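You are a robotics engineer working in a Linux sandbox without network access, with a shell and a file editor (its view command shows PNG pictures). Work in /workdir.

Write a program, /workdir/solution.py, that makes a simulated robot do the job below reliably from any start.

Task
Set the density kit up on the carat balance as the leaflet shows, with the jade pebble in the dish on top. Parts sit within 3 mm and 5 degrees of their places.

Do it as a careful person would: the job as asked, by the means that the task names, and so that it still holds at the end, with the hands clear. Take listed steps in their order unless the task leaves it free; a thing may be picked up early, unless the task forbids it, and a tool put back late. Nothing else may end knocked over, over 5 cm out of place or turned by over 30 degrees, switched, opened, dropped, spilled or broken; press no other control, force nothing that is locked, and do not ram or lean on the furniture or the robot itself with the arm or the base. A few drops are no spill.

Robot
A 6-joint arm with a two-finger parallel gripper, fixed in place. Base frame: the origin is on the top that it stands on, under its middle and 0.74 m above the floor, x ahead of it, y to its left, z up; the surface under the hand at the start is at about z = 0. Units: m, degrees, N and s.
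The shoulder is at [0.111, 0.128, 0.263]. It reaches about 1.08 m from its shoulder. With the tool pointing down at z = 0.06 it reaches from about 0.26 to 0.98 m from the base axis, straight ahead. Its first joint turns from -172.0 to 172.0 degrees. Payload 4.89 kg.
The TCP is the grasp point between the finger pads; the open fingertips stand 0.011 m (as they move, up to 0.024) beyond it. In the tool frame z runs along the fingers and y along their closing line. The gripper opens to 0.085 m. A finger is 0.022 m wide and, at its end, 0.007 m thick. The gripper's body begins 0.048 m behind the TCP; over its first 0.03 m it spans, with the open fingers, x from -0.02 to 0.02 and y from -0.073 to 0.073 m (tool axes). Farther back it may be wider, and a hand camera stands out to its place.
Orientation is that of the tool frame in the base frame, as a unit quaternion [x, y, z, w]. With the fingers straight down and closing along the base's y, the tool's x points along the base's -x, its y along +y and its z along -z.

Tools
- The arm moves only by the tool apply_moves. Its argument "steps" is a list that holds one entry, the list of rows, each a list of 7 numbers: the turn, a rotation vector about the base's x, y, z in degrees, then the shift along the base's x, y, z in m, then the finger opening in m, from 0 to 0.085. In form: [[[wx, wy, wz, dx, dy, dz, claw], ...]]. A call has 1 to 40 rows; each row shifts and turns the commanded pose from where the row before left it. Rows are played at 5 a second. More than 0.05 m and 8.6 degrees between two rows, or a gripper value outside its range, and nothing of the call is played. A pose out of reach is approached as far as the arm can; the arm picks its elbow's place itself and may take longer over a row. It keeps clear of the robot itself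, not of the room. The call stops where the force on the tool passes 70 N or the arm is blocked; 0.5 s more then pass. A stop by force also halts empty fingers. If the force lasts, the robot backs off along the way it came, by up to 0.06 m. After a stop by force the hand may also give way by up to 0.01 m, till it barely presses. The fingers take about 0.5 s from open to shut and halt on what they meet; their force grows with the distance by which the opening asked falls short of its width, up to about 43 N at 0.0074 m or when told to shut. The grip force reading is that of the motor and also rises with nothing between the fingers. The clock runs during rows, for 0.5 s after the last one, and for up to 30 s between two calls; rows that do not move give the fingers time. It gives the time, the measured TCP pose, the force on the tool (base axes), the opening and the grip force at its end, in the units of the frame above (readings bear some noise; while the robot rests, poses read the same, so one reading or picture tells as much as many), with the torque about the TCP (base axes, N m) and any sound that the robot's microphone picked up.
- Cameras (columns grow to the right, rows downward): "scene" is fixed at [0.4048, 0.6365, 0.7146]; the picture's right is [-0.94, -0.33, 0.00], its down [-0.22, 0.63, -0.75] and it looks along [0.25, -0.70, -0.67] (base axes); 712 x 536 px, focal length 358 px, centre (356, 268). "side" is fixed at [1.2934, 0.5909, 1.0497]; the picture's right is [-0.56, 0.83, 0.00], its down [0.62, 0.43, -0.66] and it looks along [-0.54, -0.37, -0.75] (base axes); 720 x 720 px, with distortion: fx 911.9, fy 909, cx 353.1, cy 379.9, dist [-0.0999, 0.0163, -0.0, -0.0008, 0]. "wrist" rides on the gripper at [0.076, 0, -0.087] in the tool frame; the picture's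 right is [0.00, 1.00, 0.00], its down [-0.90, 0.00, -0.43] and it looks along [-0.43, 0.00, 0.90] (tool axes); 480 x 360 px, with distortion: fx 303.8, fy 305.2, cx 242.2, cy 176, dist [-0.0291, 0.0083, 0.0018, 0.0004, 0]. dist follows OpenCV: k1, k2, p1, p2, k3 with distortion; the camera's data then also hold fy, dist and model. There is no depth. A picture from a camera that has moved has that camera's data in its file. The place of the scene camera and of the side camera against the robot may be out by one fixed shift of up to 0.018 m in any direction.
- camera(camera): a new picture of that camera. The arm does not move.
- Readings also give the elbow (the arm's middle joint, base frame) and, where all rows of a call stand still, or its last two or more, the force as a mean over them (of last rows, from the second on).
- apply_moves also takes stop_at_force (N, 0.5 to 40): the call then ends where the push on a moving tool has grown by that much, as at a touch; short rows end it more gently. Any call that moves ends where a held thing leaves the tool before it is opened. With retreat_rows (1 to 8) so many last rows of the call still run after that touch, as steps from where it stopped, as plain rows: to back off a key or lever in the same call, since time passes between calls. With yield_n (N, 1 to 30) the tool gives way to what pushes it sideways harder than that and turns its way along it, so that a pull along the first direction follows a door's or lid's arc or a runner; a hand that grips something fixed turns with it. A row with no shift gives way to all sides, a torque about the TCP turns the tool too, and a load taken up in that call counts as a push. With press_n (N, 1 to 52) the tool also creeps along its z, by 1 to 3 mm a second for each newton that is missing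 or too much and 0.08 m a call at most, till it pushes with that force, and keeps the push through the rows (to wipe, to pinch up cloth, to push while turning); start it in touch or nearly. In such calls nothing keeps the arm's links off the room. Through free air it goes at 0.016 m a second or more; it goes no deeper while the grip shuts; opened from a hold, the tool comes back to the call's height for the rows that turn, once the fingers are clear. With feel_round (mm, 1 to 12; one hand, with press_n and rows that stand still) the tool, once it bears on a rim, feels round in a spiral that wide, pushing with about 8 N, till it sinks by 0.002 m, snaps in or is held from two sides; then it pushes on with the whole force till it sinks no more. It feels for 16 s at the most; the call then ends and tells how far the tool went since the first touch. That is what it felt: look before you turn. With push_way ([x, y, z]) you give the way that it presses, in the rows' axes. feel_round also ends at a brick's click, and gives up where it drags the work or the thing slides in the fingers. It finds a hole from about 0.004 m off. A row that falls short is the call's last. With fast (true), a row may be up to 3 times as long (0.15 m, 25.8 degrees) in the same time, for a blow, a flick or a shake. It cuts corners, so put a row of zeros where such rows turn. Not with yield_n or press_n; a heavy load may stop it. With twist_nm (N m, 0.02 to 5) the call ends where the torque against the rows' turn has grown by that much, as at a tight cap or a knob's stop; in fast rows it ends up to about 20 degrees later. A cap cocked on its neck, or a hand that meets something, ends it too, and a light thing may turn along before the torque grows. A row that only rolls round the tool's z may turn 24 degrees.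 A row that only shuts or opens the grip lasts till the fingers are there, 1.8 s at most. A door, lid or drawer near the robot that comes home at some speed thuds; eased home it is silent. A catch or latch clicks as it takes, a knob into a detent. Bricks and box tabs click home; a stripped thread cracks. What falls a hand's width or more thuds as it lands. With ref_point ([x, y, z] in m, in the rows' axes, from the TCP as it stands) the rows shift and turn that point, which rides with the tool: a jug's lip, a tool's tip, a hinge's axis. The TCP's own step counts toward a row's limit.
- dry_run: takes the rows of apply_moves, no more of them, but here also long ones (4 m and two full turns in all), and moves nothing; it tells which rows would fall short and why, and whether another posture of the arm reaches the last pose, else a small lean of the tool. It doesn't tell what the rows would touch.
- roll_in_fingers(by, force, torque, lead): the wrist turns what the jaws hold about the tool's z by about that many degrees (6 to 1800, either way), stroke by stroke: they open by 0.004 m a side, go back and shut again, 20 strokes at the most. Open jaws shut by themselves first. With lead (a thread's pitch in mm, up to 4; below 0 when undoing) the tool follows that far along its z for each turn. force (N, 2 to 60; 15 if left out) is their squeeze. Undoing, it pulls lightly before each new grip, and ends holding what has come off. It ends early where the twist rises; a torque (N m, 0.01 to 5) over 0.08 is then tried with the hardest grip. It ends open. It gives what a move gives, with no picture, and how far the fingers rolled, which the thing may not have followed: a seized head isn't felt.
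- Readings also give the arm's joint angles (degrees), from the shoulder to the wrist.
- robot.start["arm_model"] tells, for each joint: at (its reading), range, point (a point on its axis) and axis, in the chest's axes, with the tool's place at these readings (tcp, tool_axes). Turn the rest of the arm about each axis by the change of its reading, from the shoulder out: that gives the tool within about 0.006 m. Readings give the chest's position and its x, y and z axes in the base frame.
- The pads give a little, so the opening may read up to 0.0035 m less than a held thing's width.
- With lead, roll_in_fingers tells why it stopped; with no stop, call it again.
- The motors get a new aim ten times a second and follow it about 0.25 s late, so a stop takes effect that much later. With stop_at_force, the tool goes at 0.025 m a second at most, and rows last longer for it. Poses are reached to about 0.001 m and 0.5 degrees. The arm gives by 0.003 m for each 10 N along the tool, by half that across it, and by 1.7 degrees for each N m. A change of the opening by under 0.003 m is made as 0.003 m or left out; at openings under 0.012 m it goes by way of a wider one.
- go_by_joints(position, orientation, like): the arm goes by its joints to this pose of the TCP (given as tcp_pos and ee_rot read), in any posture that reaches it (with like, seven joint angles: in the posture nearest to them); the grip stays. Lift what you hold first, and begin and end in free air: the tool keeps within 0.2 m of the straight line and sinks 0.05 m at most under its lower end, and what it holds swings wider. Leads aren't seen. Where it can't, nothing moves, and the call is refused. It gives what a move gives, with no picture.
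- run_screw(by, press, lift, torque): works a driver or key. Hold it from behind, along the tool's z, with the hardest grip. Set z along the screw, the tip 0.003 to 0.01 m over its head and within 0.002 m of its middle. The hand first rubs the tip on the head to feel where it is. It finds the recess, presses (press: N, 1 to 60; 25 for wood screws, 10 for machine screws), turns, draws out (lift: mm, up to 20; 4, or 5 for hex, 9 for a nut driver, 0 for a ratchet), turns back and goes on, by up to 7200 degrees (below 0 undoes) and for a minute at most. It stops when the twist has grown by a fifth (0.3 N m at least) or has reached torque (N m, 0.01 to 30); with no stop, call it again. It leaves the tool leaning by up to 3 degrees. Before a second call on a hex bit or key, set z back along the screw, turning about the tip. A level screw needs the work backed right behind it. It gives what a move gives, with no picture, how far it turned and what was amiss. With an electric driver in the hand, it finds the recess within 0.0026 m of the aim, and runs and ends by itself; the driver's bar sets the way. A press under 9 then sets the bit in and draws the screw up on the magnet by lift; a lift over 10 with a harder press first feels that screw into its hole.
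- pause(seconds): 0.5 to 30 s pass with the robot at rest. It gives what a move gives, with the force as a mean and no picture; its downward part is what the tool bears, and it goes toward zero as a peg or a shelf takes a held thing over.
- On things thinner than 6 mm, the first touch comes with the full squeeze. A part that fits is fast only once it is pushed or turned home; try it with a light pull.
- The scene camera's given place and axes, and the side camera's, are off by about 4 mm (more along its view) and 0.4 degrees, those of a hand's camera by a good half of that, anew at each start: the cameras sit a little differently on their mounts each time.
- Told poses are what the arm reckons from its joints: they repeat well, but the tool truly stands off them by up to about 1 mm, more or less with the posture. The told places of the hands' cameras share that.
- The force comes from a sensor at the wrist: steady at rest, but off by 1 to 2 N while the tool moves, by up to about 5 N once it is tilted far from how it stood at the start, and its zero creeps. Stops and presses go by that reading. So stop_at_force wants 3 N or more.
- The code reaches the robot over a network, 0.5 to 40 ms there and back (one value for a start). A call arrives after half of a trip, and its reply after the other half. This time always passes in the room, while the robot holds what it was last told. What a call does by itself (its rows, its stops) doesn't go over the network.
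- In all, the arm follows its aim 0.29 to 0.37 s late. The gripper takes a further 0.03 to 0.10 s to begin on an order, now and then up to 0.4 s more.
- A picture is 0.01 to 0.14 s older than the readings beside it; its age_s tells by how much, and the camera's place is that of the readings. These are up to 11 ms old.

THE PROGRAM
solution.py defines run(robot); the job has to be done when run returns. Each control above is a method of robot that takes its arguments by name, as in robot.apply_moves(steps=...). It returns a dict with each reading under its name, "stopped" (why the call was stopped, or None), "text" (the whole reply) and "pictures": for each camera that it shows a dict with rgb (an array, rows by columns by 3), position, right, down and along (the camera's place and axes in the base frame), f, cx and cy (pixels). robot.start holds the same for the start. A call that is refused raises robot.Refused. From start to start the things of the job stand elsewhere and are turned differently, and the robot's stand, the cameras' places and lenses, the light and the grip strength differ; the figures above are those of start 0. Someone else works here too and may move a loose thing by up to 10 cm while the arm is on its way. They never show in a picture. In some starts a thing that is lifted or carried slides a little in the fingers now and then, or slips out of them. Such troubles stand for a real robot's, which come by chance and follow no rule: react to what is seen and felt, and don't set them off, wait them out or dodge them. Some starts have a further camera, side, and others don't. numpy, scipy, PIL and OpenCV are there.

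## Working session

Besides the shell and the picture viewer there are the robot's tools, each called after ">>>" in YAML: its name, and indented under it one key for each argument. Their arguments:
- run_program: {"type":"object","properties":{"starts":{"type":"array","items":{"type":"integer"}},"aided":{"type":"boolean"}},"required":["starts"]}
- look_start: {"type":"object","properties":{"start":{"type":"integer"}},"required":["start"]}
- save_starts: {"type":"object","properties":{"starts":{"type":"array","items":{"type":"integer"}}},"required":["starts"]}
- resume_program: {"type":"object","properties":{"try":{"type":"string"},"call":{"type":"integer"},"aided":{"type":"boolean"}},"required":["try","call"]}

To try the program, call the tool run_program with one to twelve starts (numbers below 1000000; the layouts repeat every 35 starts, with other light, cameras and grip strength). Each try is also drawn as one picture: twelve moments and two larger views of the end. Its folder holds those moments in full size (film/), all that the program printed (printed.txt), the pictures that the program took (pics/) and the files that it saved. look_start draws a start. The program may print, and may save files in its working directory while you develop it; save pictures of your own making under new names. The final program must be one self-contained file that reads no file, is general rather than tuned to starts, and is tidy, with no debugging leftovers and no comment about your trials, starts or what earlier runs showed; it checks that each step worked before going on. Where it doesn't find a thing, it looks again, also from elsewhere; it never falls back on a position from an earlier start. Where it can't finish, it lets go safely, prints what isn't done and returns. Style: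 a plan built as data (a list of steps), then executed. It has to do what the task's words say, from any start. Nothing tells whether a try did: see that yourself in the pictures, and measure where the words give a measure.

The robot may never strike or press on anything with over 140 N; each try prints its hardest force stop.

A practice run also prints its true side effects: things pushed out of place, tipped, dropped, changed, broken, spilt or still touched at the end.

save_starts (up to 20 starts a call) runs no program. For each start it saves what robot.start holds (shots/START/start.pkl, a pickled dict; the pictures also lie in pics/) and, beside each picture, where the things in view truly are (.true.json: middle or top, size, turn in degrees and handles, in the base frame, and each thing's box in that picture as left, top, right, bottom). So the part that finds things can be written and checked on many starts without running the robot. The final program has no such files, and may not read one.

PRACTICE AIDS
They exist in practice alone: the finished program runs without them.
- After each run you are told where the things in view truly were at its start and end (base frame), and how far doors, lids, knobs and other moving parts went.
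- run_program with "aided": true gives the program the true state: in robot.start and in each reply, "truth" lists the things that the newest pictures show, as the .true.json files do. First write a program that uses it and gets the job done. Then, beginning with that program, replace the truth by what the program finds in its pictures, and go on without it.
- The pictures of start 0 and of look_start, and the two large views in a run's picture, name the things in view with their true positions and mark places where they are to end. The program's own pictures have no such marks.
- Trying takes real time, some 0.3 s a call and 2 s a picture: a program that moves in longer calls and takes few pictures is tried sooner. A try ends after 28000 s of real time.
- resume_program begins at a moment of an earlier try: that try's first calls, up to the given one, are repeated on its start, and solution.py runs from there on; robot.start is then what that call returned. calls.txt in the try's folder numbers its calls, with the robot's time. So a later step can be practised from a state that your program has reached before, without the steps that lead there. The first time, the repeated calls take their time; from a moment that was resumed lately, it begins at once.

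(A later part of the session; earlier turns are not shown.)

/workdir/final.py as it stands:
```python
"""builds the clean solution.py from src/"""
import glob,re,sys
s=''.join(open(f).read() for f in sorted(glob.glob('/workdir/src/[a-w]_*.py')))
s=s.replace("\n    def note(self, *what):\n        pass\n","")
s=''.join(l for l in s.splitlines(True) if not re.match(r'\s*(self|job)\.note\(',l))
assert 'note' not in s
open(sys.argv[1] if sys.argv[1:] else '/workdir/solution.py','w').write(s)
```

```bash
cd /workdir && python final.py && python -c "import solution" && wc solution.py && awk 'length>120' solution.py | wc -l; grep -nE "open\(|pickle|truth|note|debug|TODO|print\(" solution.py; grep -n "#" solution.py; sed -n 1,32p solution.py; sed -n '/# ---- the steps/,$p' solution.py
```

```text
  2272  14645 116905 solution.py
0
2250:                print(f'{trouble}; trying again')
2266:        print(f'Stopped: {reason}.')
2270:        print(f'Not done: put {step.words}.')
2272:        print('The density kit is set up, with the pebble in the dish.')
35:# ---------------------------------------------------------------- poses
105:# ---------------------------------------------------------------- shapes
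416:# ---------------------------------------------------------------- the arm and the hand
608:# ---------------------------------------------------------------- seeing
1083:# ---------------------------------------------------------------- moving and looking
1277:# ---------------------------------------------------------------- the plan
1384:# ---------------------------------------------------------------- finding the things
1593:# ---------------------------------------------------------------- choosing a grip
1794:# ---------------------------------------------------------------- carrying
1924:# ---------------------------------------------------------------- doing the job
1963:    # ---- taking
2018:    # ---- putting
2086:    # ---- with an empty hand
2158:    # ---- after a trouble
2202:    # ---- the steps
"""Sets the density kit up on the carat balance, as its leaflet shows.

Every part is found by fitting the edges of a small 3D model to pictures of the
hand camera. Grips and paths are picked against the same models, and each part
is measured in the fingers before it is seated and on the balance afterwards.
"""
import collections
import contextlib
import copy
import functools
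import heapq
import itertools
from dataclasses import dataclass, replace

import cv2
import numpy as np
from scipy import ndimage
from scipy.spatial.transform import Rotation

PI = np.pi
DEG = PI / 180
MM = 0.001
UP = np.array([0.0, 0.0, 1.0])
HEADINGS = np.arange(24) * 15 * DEG


class Trouble(Exception):
    """A step did not work out and may be tried again; the message says what was seen or felt."""


class Unable(Exception):
    """The job can't be finished."""
    # ---- the steps

    def move_part(self, step):
        """Takes the part to its seat; if no grip serves for that, to a free spot from where one may."""
        name = step.part
        self.locate(name)
        if name == CUP and name in self.fallen and abs(self.places[CUP][2, 2]) > 0.9:
            self.feel_cup()
        if self.on_seat(step, self.places[name]):
            return self.seated.append(name)
        T, may_seat = self.places[name], name != CUP or name not in self.fallen
        move = self.next_move(step, T, EASY, may_seat=may_seat) or self.next_move(step, T, TIGHT, may_seat=may_seat)
        if move is None:
            return self.shove(name)
        self.take(step, move.grip)
        if not move.to_seat:
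            return self.set_down(move.target)
        self.seat(step, move.target)
        self.seated.append(name)
        self.review()

    def review(self):
        """Looks at the parts seated so far from the top down, and strikes off those that aren't on their seats."""
        while self.seated:
            step = self.plan[len(self.seated) - 1]
            if self.is_seated(step, self.look_at(step.part, 3)) is not False:
                return
            self.seated.pop()

    def carry_out(self):
        """Works through the plan. After a trouble, the hand is freed and the parts are checked before it goes on."""
        plan, tries, troubled = self.plan, collections.Counter(), False
        while troubled or len(self.seated) < len(plan) or self.pebble_off_centre():
            step = plan[min(len(self.seated), len(plan) - 1)]
            tries[step.part] += 1
            if tries[step.part] > 30:
                raise Unable(f"the {step.part} doesn't get onto its seat")
            try:
                if troubled:
                    self.free_hand()
                    self.review()
                    troubled = False
                elif PEBBLE in self.seated:
                    self.centre_pebble()
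                    self.review()
                else:
                    self.move_part(step)
            except Trouble as trouble:
                print(f'{trouble}; trying again')
                troubled = True

    def inspect(self):
        """The steps that a last look from all round doesn't show as done."""
        views = self.look_round(carry(self.places[BALANCE], (0, 0, 0.13)), 0.3, 4, self.seated)
        return [step for step in self.plan if self.is_seated(step, views, ASKED) is False]


def run(robot):
    job = Job(robot, PLAN)
    try:
        job.survey()
        job.carry_out()
        undone = job.inspect()
    except Exception as reason:
        print(f'Stopped: {reason}.')
        undone = PLAN[len(job.seated):]
    job.let_go()
    for step in undone:
        print(f'Not done: put {step.words}.')
    if not undone:
        print('The density kit is set up, with the pebble in the dish.')
```

>>> run_program:
  starts: [1000,1001,1002,1003,1004,1005,1006,1007,1008,1009,1010,1011]

```text
start 1000: the program ran to its end; ended at 824 s after 453 calls; force stops 0; side effects: none; picture: runs/039_start1000/film.png
truly, at the start (base frame, m): weighing frame middle [0.633, -0.475, 0.072], turned 123.0 degrees; beaker bridge middle [0.767, -0.432, 0.018], turned 86.0 degrees; density cup middle [0.569, -0.588, 0.035], turned 178.0 degrees; basket hanger middle [0.416, -0.164, 0.053], turned 91.0 degrees; weighing dish middle [0.409, -0.005, 0.011], turned -52.0 degrees; jade pebble middle [0.365, -0.086, 0.008], turned 147.0 degrees; carat balance middle [0.507, -0.341, 0.04], turned 135.0 degrees; hanger rest middle [0.31, -0.19, 0.056], turned 138.0 degrees
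truly, at the end (base frame, m): weighing frame middle [0.484, -0.364, 0.138], turned 135.0 degrees; beaker bridge middle [0.485, -0.364, 0.08], turned 136.0 degrees; density cup middle [0.484, -0.364, 0.128], turned 177.0 degrees; basket hanger middle [0.485, -0.364, 0.162], turned 135.0 degrees; weighing dish middle [0.485, -0.364, 0.218], turned -83.0 degrees; jade pebble middle [0.485, -0.363, 0.228], turned 165.0 degrees; carat balance middle [0.507, -0.341, 0.04], turned 135.0 degrees; leaflet middle [0.312, -0.591, 0.133], turned 128.0 degrees; hanger rest middle [0.31, -0.19, 0.056], turned 138.0 degrees
the arm stopped on its way (stopped in row 7: the held thing left the tool; the commanded pose is now the measured one); trying again
the arm stopped on its way (stopped in row 8: the held thing left the tool; the commanded pose is now the measured one); trying again
The density kit is set up, with the pebble in the dish.

start 1001: the program ran to its end; ended at 579 s after 321 calls; force stops 0; side effects: none; picture: runs/039_start1001/film.png
truly, at the start (base frame, m): weighing frame middle [0.825, 0.032, 0.072], turned 157.0 degrees; beaker bridge middle [0.821, 0.141, 0.018], turned -43.0 degrees; density cup middle [0.908, -0.064, 0.035], turned -31.0 degrees; basket hanger middle [0.344, 0.169, 0.053], turned -111.0 degrees; weighing dish middle [0.314, -0.189, 0.011], turned -179.0 degrees; jade pebble middle [0.23, 0.121, 0.008], turned -137.0 degrees; leaflet middle [0.614, -0.277, 0.133], turned 171.0 degrees; sample bag middle [0.105, -0.337, 0.01], turned 174.0 degrees; hanger rest middle [0.33, -0.045, 0.056], turned 180.0 degrees
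truly, at the end (base frame, m): weighing frame middle [0.551, -0.015, 0.138], turned 180.0 degrees; beaker bridge middle [0.55, -0.015, 0.08], turned 0.0 degrees; density cup middle [0.55, -0.015, 0.128], turned -38.0 degrees; basket hanger middle [0.551, -0.015, 0.162], turned -180.0 degrees; weighing dish middle [0.551, -0.015, 0.218], turned -135.0 degrees; jade pebble middle [0.551, -0.014, 0.228], turned -178.0 degrees; carat balance middle [0.55, 0.018, 0.04], turned -180.0 degrees; hanger rest middle [0.33, -0.045, 0.056], turned 180.0 degrees; leaflet middle [0.614, -0.277, 0.133], turned 171.0 degrees
The density kit is set up, with the pebble in the dish.

start 1002: the program ran to its end; ended at 650 s after 391 calls; force stops 0; side effects: none; picture: runs/039_start1002/film.png
truly, at the start (base frame, m): weighing frame middle [0.745, -0.014, 0.072], turned -165.0 degrees; beaker bridge middle [0.699, 0.169, 0.018], turned 173.0 degrees; density cup middle [0.873, 0.045, 0.035], turned 67.0 degrees; basket hanger middle [0.312, 0.107, 0.053], turned 48.0 degrees; weighing dish middle [0.485, 0.245, 0.011], turned -152.0 degrees; jade pebble middle [0.223, 0.239, 0.008], turned -161.0 degrees; carat balance middle [0.5, 0.067, 0.04], turned 180.0 degrees
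truly, at the end (base frame, m): weighing frame middle [0.5, 0.035, 0.138], turned -180.0 degrees; beaker bridge middle [0.5, 0.035, 0.08], turned -180.0 degrees; density cup middle [0.5, 0.036, 0.128], turned 60.0 degrees; basket hanger middle [0.5, 0.036, 0.162], turned 0.0 degrees; weighing dish middle [0.5, 0.035, 0.218], turned 169.0 degrees; jade pebble middle [0.5, 0.036, 0.228], turned 166.0 degrees; carat balance middle [0.5, 0.068, 0.04], turned -180.0 degrees; hanger rest middle [0.28, 0.005, 0.056], turned 180.0 degrees; leaflet middle [0.503, -0.264, 0.133], turned -176.0 degrees
the bridge can't be seen in the same place any more; trying again
The density kit is set up, with the pebble in the dish.

start 1003: the program ran to its end; ended at 673 s after 405 calls; force stops 0; side effects: none; picture: runs/039_start1003/film.png
truly, at the start (base frame, m): weighing frame middle [0.138, 0.354, 0.072], turned 119.0 degrees; beaker bridge middle [0.285, 0.388, 0.018], turned 6.0 degrees; density cup middle [0.338, 0.211, 0.035], turned -24.0 degrees; basket hanger middle [0.213, 0.775, 0.053], turned -78.0 degrees; weighing dish middle [0.234, 0.907, 0.011], turned -111.0 degrees; jade pebble middle [0.263, 0.818, 0.008], turned 92.0 degrees; leaflet middle [-0.115, 0.481, 0.133], turned 99.0 degrees; carat balance middle [0.168, 0.55, 0.04], turned 90.0 degrees; hanger rest middle [0.105, 0.77, 0.056], turned 90.0 degrees
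truly, at the end (base frame, m): weighing frame middle [0.135, 0.55, 0.138], turned 90.0 degrees; beaker bridge middle [0.135, 0.55, 0.08], turned 90.0 degrees; density cup middle [0.135, 0.55, 0.128], turned 37.0 degrees; basket hanger middle [0.135, 0.55, 0.162], turned -90.0 degrees; weighing dish middle [0.135, 0.549, 0.218], turned -114.0 degrees; jade pebble middle [0.136, 0.55, 0.228], turned 144.0 degrees; carat balance middle [0.168, 0.55, 0.04], turned 90.0 degrees; leaflet middle [-0.115, 0.481, 0.133], turned 99.0 degrees; hanger rest middle [0.105, 0.77, 0.056], turned 90.0 degrees
the bridge can't be seen in the same place any more; trying again
The density kit is set up, with the pebble in the dish.

start 1004: the program ran to its end; ended at 694 s after 384 calls; force stops 0; side effects: none; picture: runs/039_start1004/film.png
truly, at the start (base frame, m): weighing frame middle [0.776, -0.013, 0.072], turned 165.0 degrees; beaker bridge middle [0.756, 0.239, 0.018], turned -84.0 degrees; density cup middle [0.743, 0.067, 0.035], turned 13.0 degrees; basket hanger middle [0.403, -0.072, 0.053], turned -112.0 degrees; weighing dish middle [0.312, 0.242, 0.011], turned -49.0 degrees; jade pebble middle [0.241, 0.158, 0.008], turned -155.0 degrees; hanger rest middle [0.327, -0.034, 0.056], turned -164.0 degrees; leaflet middle [0.587, -0.261, 0.133], turned -179.0 degrees; carat balance middle [0.55, 0.067, 0.04], turned 180.0 degrees
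truly, at the end (base frame, m): weighing frame middle [0.55, 0.035, 0.138], turned -180.0 degrees; beaker bridge middle [0.551, 0.035, 0.08], turned -180.0 degrees; density cup middle [0.551, 0.035, 0.128], turned 12.0 degrees; basket hanger middle [0.55, 0.035, 0.162], turned 0.0 degrees; weighing dish middle [0.551, 0.035, 0.218], turned -82.0 degrees; jade pebble middle [0.55, 0.035, 0.228], turned -180.0 degrees; carat balance middle [0.55, 0.068, 0.04], turned -180.0 degrees; leaflet middle [0.587, -0.261, 0.133], turned -179.0 degrees; hanger rest middle [0.327, -0.034, 0.056], turned -164.0 degrees
the bridge can't be seen in the same place any more; trying again
The density kit is set up, with the pebble in the dish.

start 1005: the program ran to its end; ended at 560 s after 339 calls; force stops 0; side effects: none; picture: runs/039_start1005/film.png
truly, at the start (base frame, m): weighing frame middle [0.025, -0.855, 0.072], turned 121.0 degrees; beaker bridge middle [0.173, -0.806, 0.018], turned 129.0 degrees; density cup middle [0.292, -0.726, 0.035], turned 58.0 degrees; basket hanger middle [0.233, -0.405, 0.053], turned 19.0 degrees; weighing dish middle [0.182, -0.412, 0.011], turned 15.0 degrees; jade pebble middle [0.31, -0.326, 0.008], turned 104.0 degrees; leaflet middle [-0.182, -0.539, 0.133], turned 85.0 degrees; carat balance middle [0.117, -0.6, 0.04], turned 90.0 degrees; hanger rest middle [0.055, -0.38, 0.056], turned 90.0 degrees
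truly, at the end (base frame, m): weighing frame middle [0.085, -0.6, 0.138], turned 90.0 degrees; beaker bridge middle [0.085, -0.601, 0.08], turned 90.0 degrees; density cup middle [0.086, -0.6, 0.128], turned 39.0 degrees; basket hanger middle [0.085, -0.599, 0.162], turned 90.0 degrees; weighing dish middle [0.085, -0.599, 0.218], turned 3.0 degrees; jade pebble middle [0.086, -0.599, 0.228], turned 119.0 degrees; carat balance middle [0.117, -0.6, 0.04], turned 90.0 degrees; leaflet middle [-0.182, -0.539, 0.133], turned 85.0 degrees; hanger rest middle [0.055, -0.38, 0.056], turned 90.0 degrees
The density kit is set up, with the pebble in the dish.

start 1006: the program ran to its end; ended at 554 s after 331 calls; force stops 0; side effects: none; picture: runs/039_start1006/film.png
truly, at the start (base frame, m): weighing frame middle [0.706, -0.009, 0.072], turned -156.0 degrees; beaker bridge middle [0.848, 0.094, 0.018], turned -121.0 degrees; density cup middle [0.719, 0.237, 0.035], turned 115.0 degrees; basket hanger middle [0.222, 0.248, 0.053], turned 68.0 degrees; weighing dish middle [0.326, 0.177, 0.011], turned -129.0 degrees; jade pebble middle [0.247, 0.215, 0.008], turned -136.0 degrees; carat balance middle [0.5, 0.067, 0.04], turned 180.0 degrees; leaflet middle [0.447, -0.222, 0.133], turned -170.0 degrees; hanger rest middle [0.28, 0.005, 0.056], turned 180.0 degrees
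truly, at the end (base frame, m): weighing frame middle [0.5, 0.035, 0.138], turned -180.0 degrees; beaker bridge middle [0.5, 0.035, 0.08], turned 180.0 degrees; density cup middle [0.5, 0.036, 0.128], turned 90.0 degrees; basket hanger middle [0.5, 0.035, 0.162], turned 1.0 degrees; weighing dish middle [0.5, 0.035, 0.218], turned -153.0 degrees; jade pebble middle [0.498, 0.035, 0.228], turned -158.0 degrees; carat balance middle [0.5, 0.068, 0.04], turned 180.0 degrees; hanger rest middle [0.28, 0.005, 0.056], turned 180.0 degrees; leaflet middle [0.447, -0.222, 0.133], turned -170.0 degrees
The density kit is set up, with the pebble in the dish.

start 1007: the program ran to its end; ended at 1024 s after 576 calls; force stops 0; side effects: none; picture: runs/039_start1007/film.png
truly, at the start (base frame, m): weighing frame middle [0.755, -0.161, 0.072], turned 169.0 degrees; beaker bridge middle [0.764, -0.014, 0.018], turned -101.0 degrees; density cup middle [0.808, 0.1, 0.035], turned -104.0 degrees; basket hanger middle [0.446, 0.204, 0.053], turned 40.0 degrees; weighing dish middle [0.364, 0.059, 0.011], turned 7.0 degrees; jade pebble middle [0.223, -0.01, 0.008], turned -143.0 degrees; carat balance middle [0.55, 0.017, 0.04], turned 180.0 degrees; hanger rest middle [0.33, -0.045, 0.056], turned 180.0 degrees
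truly, at the end (base frame, m): weighing frame middle [0.55, -0.015, 0.138], turned 178.0 degrees; beaker bridge middle [0.549, -0.016, 0.08], turned -180.0 degrees; density cup middle [0.76, 0.077, 0.035], turned 47.0 degrees; basket hanger middle [0.446, 0.204, 0.053], turned 40.0 degrees; weighing dish middle [0.364, 0.059, 0.011], turned 7.0 degrees; jade pebble middle [0.223, -0.01, 0.008], turned -143.0 degrees; sample bag middle [0.105, -0.337, 0.01], turned 174.0 degrees; sample bag middle [-0.02, -0.345, 0.01], turned -173.0 degrees; hanger rest middle [0.33, -0.045, 0.056], turned 180.0 degrees
the arm stopped on its way (stopped in row 5: the held thing left the tool; the commanded pose is now the measured one); trying again
the arm stopped on its way (it fell short of its aim); trying again
the cup can't be seen in the same place any more; trying again
the arm stopped on its way (stopped in row 23: the held thing left the tool; the commanded pose is now the measured one); trying again
Stopped: the cup isn't to be seen.
Not done: put the cup into the bridge's ring.
Not done: put the hanger onto the frame's pins.
Not done: put the dish onto the hanger's pin.
Not done: put the pebble into the dish.

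start 1008: the program ran to its end; ended at 607 s after 351 calls; force stops 0; side effects: none; picture: runs/039_start1008/film.png
truly, at the start (base frame, m): weighing frame middle [0.777, -0.182, 0.072], turned -147.0 degrees; beaker bridge middle [0.813, -0.065, 0.018], turned -153.0 degrees; density cup middle [0.971, 0.024, 0.035], turned -21.0 degrees; basket hanger middle [0.458, -0.037, 0.053], turned -89.0 degrees; weighing dish middle [0.441, 0.072, 0.011], turned -71.0 degrees; jade pebble middle [0.261, -0.128, 0.008], turned -171.0 degrees; leaflet middle [0.518, -0.376, 0.133], turned 169.0 degrees; hanger rest middle [0.38, -0.145, 0.056], turned 180.0 degrees; carat balance middle [0.6, -0.083, 0.04], turned 180.0 degrees
truly, at the end (base frame, m): weighing frame middle [0.6, -0.115, 0.138], turned -180.0 degrees; beaker bridge middle [0.6, -0.115, 0.08], turned 180.0 degrees; density cup middle [0.6, -0.114, 0.128], turned -39.0 degrees; basket hanger middle [0.601, -0.115, 0.162], turned -180.0 degrees; weighing dish middle [0.601, -0.115, 0.218], turned -92.0 degrees; jade pebble middle [0.6, -0.114, 0.228], turned -79.0 degrees; carat balance middle [0.6, -0.082, 0.04], turned -180.0 degrees; leaflet middle [0.518, -0.376, 0.133], turned 169.0 degrees; hanger rest middle [0.38, -0.145, 0.056], turned 180.0 degrees
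The density kit is set up, with the pebble in the dish.

start 1009: the program ran to its end; ended at 541 s after 317 calls; force stops 0; side effects: none; picture: runs/039_start1009/film.png
truly, at the start (base frame, m): weighing frame middle [0.83, 0.015, 0.072], turned -175.0 degrees; beaker bridge middle [0.784, 0.202, 0.018], turned -89.0 degrees; density cup middle [0.93, 0.223, 0.035], turned 168.0 degrees; basket hanger middle [0.364, 0.158, 0.053], turned 148.0 degrees; weighing dish middle [0.339, 0.292, 0.011], turned -110.0 degrees; jade pebble middle [0.289, 0.193, 0.008], turned -159.0 degrees; hanger rest middle [0.38, 0.055, 0.056], turned 180.0 degrees; carat balance middle [0.6, 0.117, 0.04], turned 180.0 degrees
truly, at the end (base frame, m): weighing frame middle [0.6, 0.085, 0.138], turned -180.0 degrees; beaker bridge middle [0.6, 0.085, 0.08], turned -180.0 degrees; density cup middle [0.6, 0.086, 0.128], turned 153.0 degrees; basket hanger middle [0.6, 0.085, 0.162], turned -180.0 degrees; weighing dish middle [0.599, 0.085, 0.218], turned -142.0 degrees; jade pebble middle [0.599, 0.086, 0.228], turned -143.0 degrees; carat balance middle [0.6, 0.118, 0.04], turned -180.0 degrees; hanger rest middle [0.38, 0.055, 0.056], turned 180.0 degrees; leaflet middle [0.723, -0.184, 0.133], turned -168.0 degrees
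The density kit is set up, with the pebble in the dish.

start 1010: the program ran to its end; ended at 1013 s after 563 calls; force stops 0; side effects: none; picture: runs/039_start1010/film.png
truly, at the start (base frame, m): weighing frame middle [0.632, -0.491, 0.072], turned 130.0 degrees; beaker bridge middle [0.792, -0.324, 0.018], turned -120.0 degrees; density cup middle [0.716, -0.57, 0.035], turned 98.0 degrees; basket hanger middle [0.225, -0.157, 0.043], turned -175.0 degrees; weighing dish middle [0.466, -0.099, 0.011], turned -26.0 degrees; jade pebble middle [0.422, 0.039, 0.008], turned -164.0 degrees; carat balance middle [0.507, -0.27, 0.04], turned 135.0 degrees; hanger rest middle [0.288, -0.138, 0.056], turned 147.0 degrees
truly, at the end (base frame, m): weighing frame middle [0.485, -0.293, 0.138], turned 135.0 degrees; beaker bridge middle [0.485, -0.294, 0.08], turned 135.0 degrees; density cup middle [0.485, -0.294, 0.128], turned 99.0 degrees; basket hanger middle [0.485, -0.293, 0.162], turned -45.0 degrees; weighing dish middle [0.485, -0.293, 0.218], turned -50.0 degrees; jade pebble middle [0.484, -0.292, 0.228], turned 179.0 degrees; carat balance middle [0.507, -0.27, 0.04], turned 135.0 degrees; hanger rest middle [0.291, -0.137, 0.056], turned 148.0 degrees; leaflet middle [0.388, -0.538, 0.133], turned 137.0 degrees
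the arm stopped on its way (stopped in row 10: the held thing left the tool; the commanded pose is now the measured one); trying again
the arm stopped on its way (stopped in row 27: the held thing left the tool; the commanded pose is now the measured one); trying again
Not done: put the bridge into the two slots.

start 1011: the program ran to its end; ended at 571 s after 329 calls; force stops 0; side effects: none; picture: runs/039_start1011/film.png
truly, at the start (base frame, m): weighing frame middle [0.111, -0.784, 0.072], turned 68.0 degrees; beaker bridge middle [0.282, -0.818, 0.018], turned -118.0 degrees; density cup middle [-0.015, -0.784, 0.035], turned -171.0 degrees; basket hanger middle [0.335, -0.382, 0.053], turned 57.0 degrees; weighing dish middle [0.298, -0.225, 0.011], turned 93.0 degrees; jade pebble middle [0.195, -0.294, 0.008], turned 122.0 degrees
truly, at the end (base frame, m): weighing frame middle [0.134, -0.55, 0.138], turned 90.0 degrees; beaker bridge middle [0.134, -0.55, 0.08], turned -90.0 degrees; density cup middle [0.134, -0.55, 0.128], turned -166.0 degrees; basket hanger middle [0.133, -0.55, 0.162], turned 90.0 degrees; weighing dish middle [0.133, -0.55, 0.218], turned 57.0 degrees; jade pebble middle [0.134, -0.549, 0.228], turned 140.0 degrees; carat balance middle [0.167, -0.55, 0.04], turned 90.0 degrees; leaflet middle [-0.152, -0.447, 0.133], turned 86.0 degrees; hanger rest middle [0.104, -0.33, 0.056], turned 90.0 degrees
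The density kit is set up, with the pebble in the dish.
```

```bash
cd /workdir && cp solution.py old/final_039.py && wc -l runs/039_start1007/calls.txt && head -5 runs/039_start1007/calls.txt | cut -c1-200; grep -n "left\|short" runs/039_start1007/calls.txt | cut -c1-200; cat runs/039_start1007/pics/004_wrist.json | head -c 700; ls runs/039_start1007/pics | grep png | tr '\n' ' ' | sed 's/_wrist.png//g'; cat src/x_resume.py src/x_go.py
```

```text
576 runs/039_start1007/calls.txt
1 5.3 s dry_run
2 7.7 s apply_moves
3 7.7 s camera
4 7.8 s dry_run
5 12.7 s apply_moves
{"position": [0.4049, -0.0078, 0.4496], "right": [0.0016, 1.0, 0.0011], "down": [0.9025, -0.0019, 0.4307], "along": [0.4307, 0.0003, -0.9025], "f": 303.8, "cx": 242.2, "cy": 176.0, "fy": 305.2, "dist": [-0.0291, 0.0083, 0.0018, 0.0004, 0], "model": "radial", "age_s": 0.089}000_scene.png 000_side.png 000 004 008 011 015 019 022 026 030 033 037 041 045 048 052 055 060 063 071 075 077 080 084 092 096 099 103 106 111 113 121 131 134 137 141 144 147 151 155 158 162 165 172 178 182 184 196 199 202 206 209 213 215 221 224 227 229 232 240 243 246 249 253 257 259 266 269 272 275 278 281 285 288 291 295 297 304 312 315 319 322 325 328 331 335 338 341 345 351 353 360 364 367 378 381 384 389 394 396 403 407 409 420 424 427 430 433 436 439 442 445 449 452 455 458 461 464 467 470 473 477 480 483 486 489 492 495 498 501 505 508 511 514 517 520 523 526 530 533 536 539 542 545 599 602 605 608 611 614 617 620 623 626 

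def restore(robot, run, view):
    d = pickle.load(open(f'/workdir/runs/{run}/log.pkl', 'rb'))
    e = [e for e in d['log'] if e[0] == 'view'][view]
    now = dict(robot.start); now['pictures'] = robot.camera(camera='wrist')['pictures']
    class R:
        Refused = robot.Refused
        start = {**d['start'], **{k: now[k] for k in ('tcp_pos', 'ee_rot', 'gripper_width', 'pictures')}}
        apply_moves = staticmethod(robot.apply_moves); camera = staticmethod(robot.camera); dry_run = staticmethod(robot.dry_run)
    j = Job(R, PLAN)
    j.mount[:] = e[2]; j.places = dict(e[3]); j.bench = j.places[BALANCE]; j.held = e[4]; j.in_hand = j.anchor = e[5]
    j.room.append(box(span(2), (-1, -0.41), (0, 2), j.bench))
    j.claw = min(j.width, OPEN)
    return j


def _run(robot):
    j = restore(robot, '031_start211', 43)
    j.seated = [FRAME, BRIDGE]
    j.review(); j.carry_out(); print(j.inspect()); j.let_go()
```

View /workdir/runs/039_start1007/film.png

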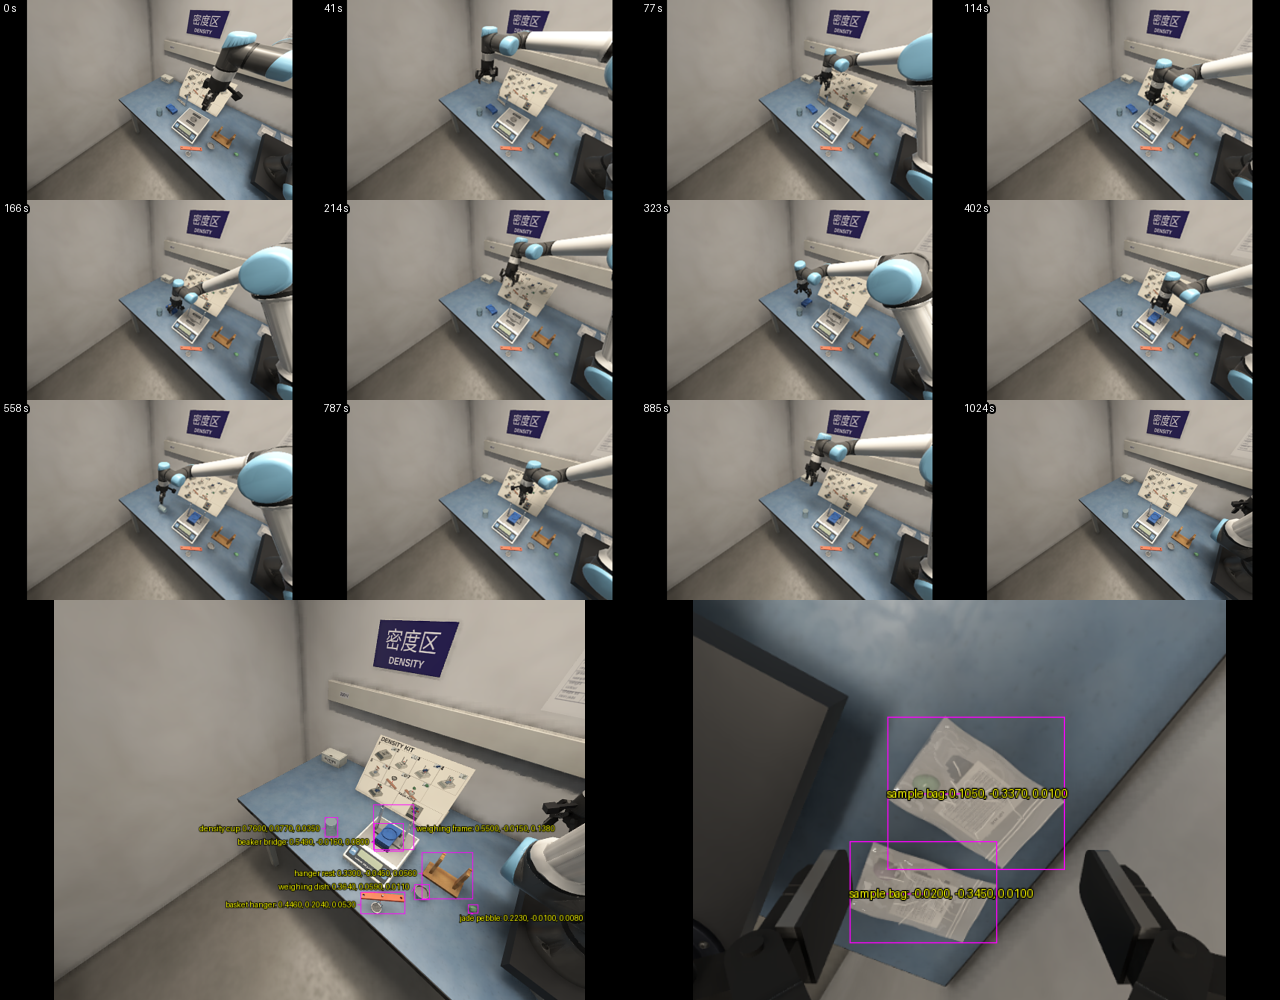

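```bash
cd /workdir && wc -l src/*.py && cat runs/039_start1007/printed.txt
```

```text
   196 src/a_geom.py
    73 src/b_shape.py
   144 src/b_things.py
   192 src/c_arm.py
   252 src/d_vision.py
   223 src/e_search.py
   198 src/f_rig.py
   107 src/g_plan.py
   215 src/h_find.py
   201 src/i_pick.py
   131 src/i_ride.py
   366 src/j_job.py
    25 src/x_arm.py
    60 src/x_collect.py
    48 src/x_debug.py
    24 src/x_dish.py
    18 src/x_drop.py
    24 src/x_dry.py
     6 src/x_go.py
     5 src/x_peb.py
    15 src/x_resume.py
    11 src/x_shove.py
    28 src/x_survey.py
  2562 total
the arm stopped on its way (stopped in row 5: the held thing left the tool; the commanded pose is now the measured one); trying again
the arm stopped on its way (it fell short of its aim); trying again
the cup can't be seen in the same place any more; trying again
the arm stopped on its way (stopped in row 23: the held thing left the tool; the commanded pose is now the measured one); trying again
Stopped: the cup isn't to be seen.
Not done: put the cup into the bridge's ring.
Not done: put the hanger onto the frame's pins.
Not done: put the dish onto the hanger's pin.
Not done: put the pebble into the dish.
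```

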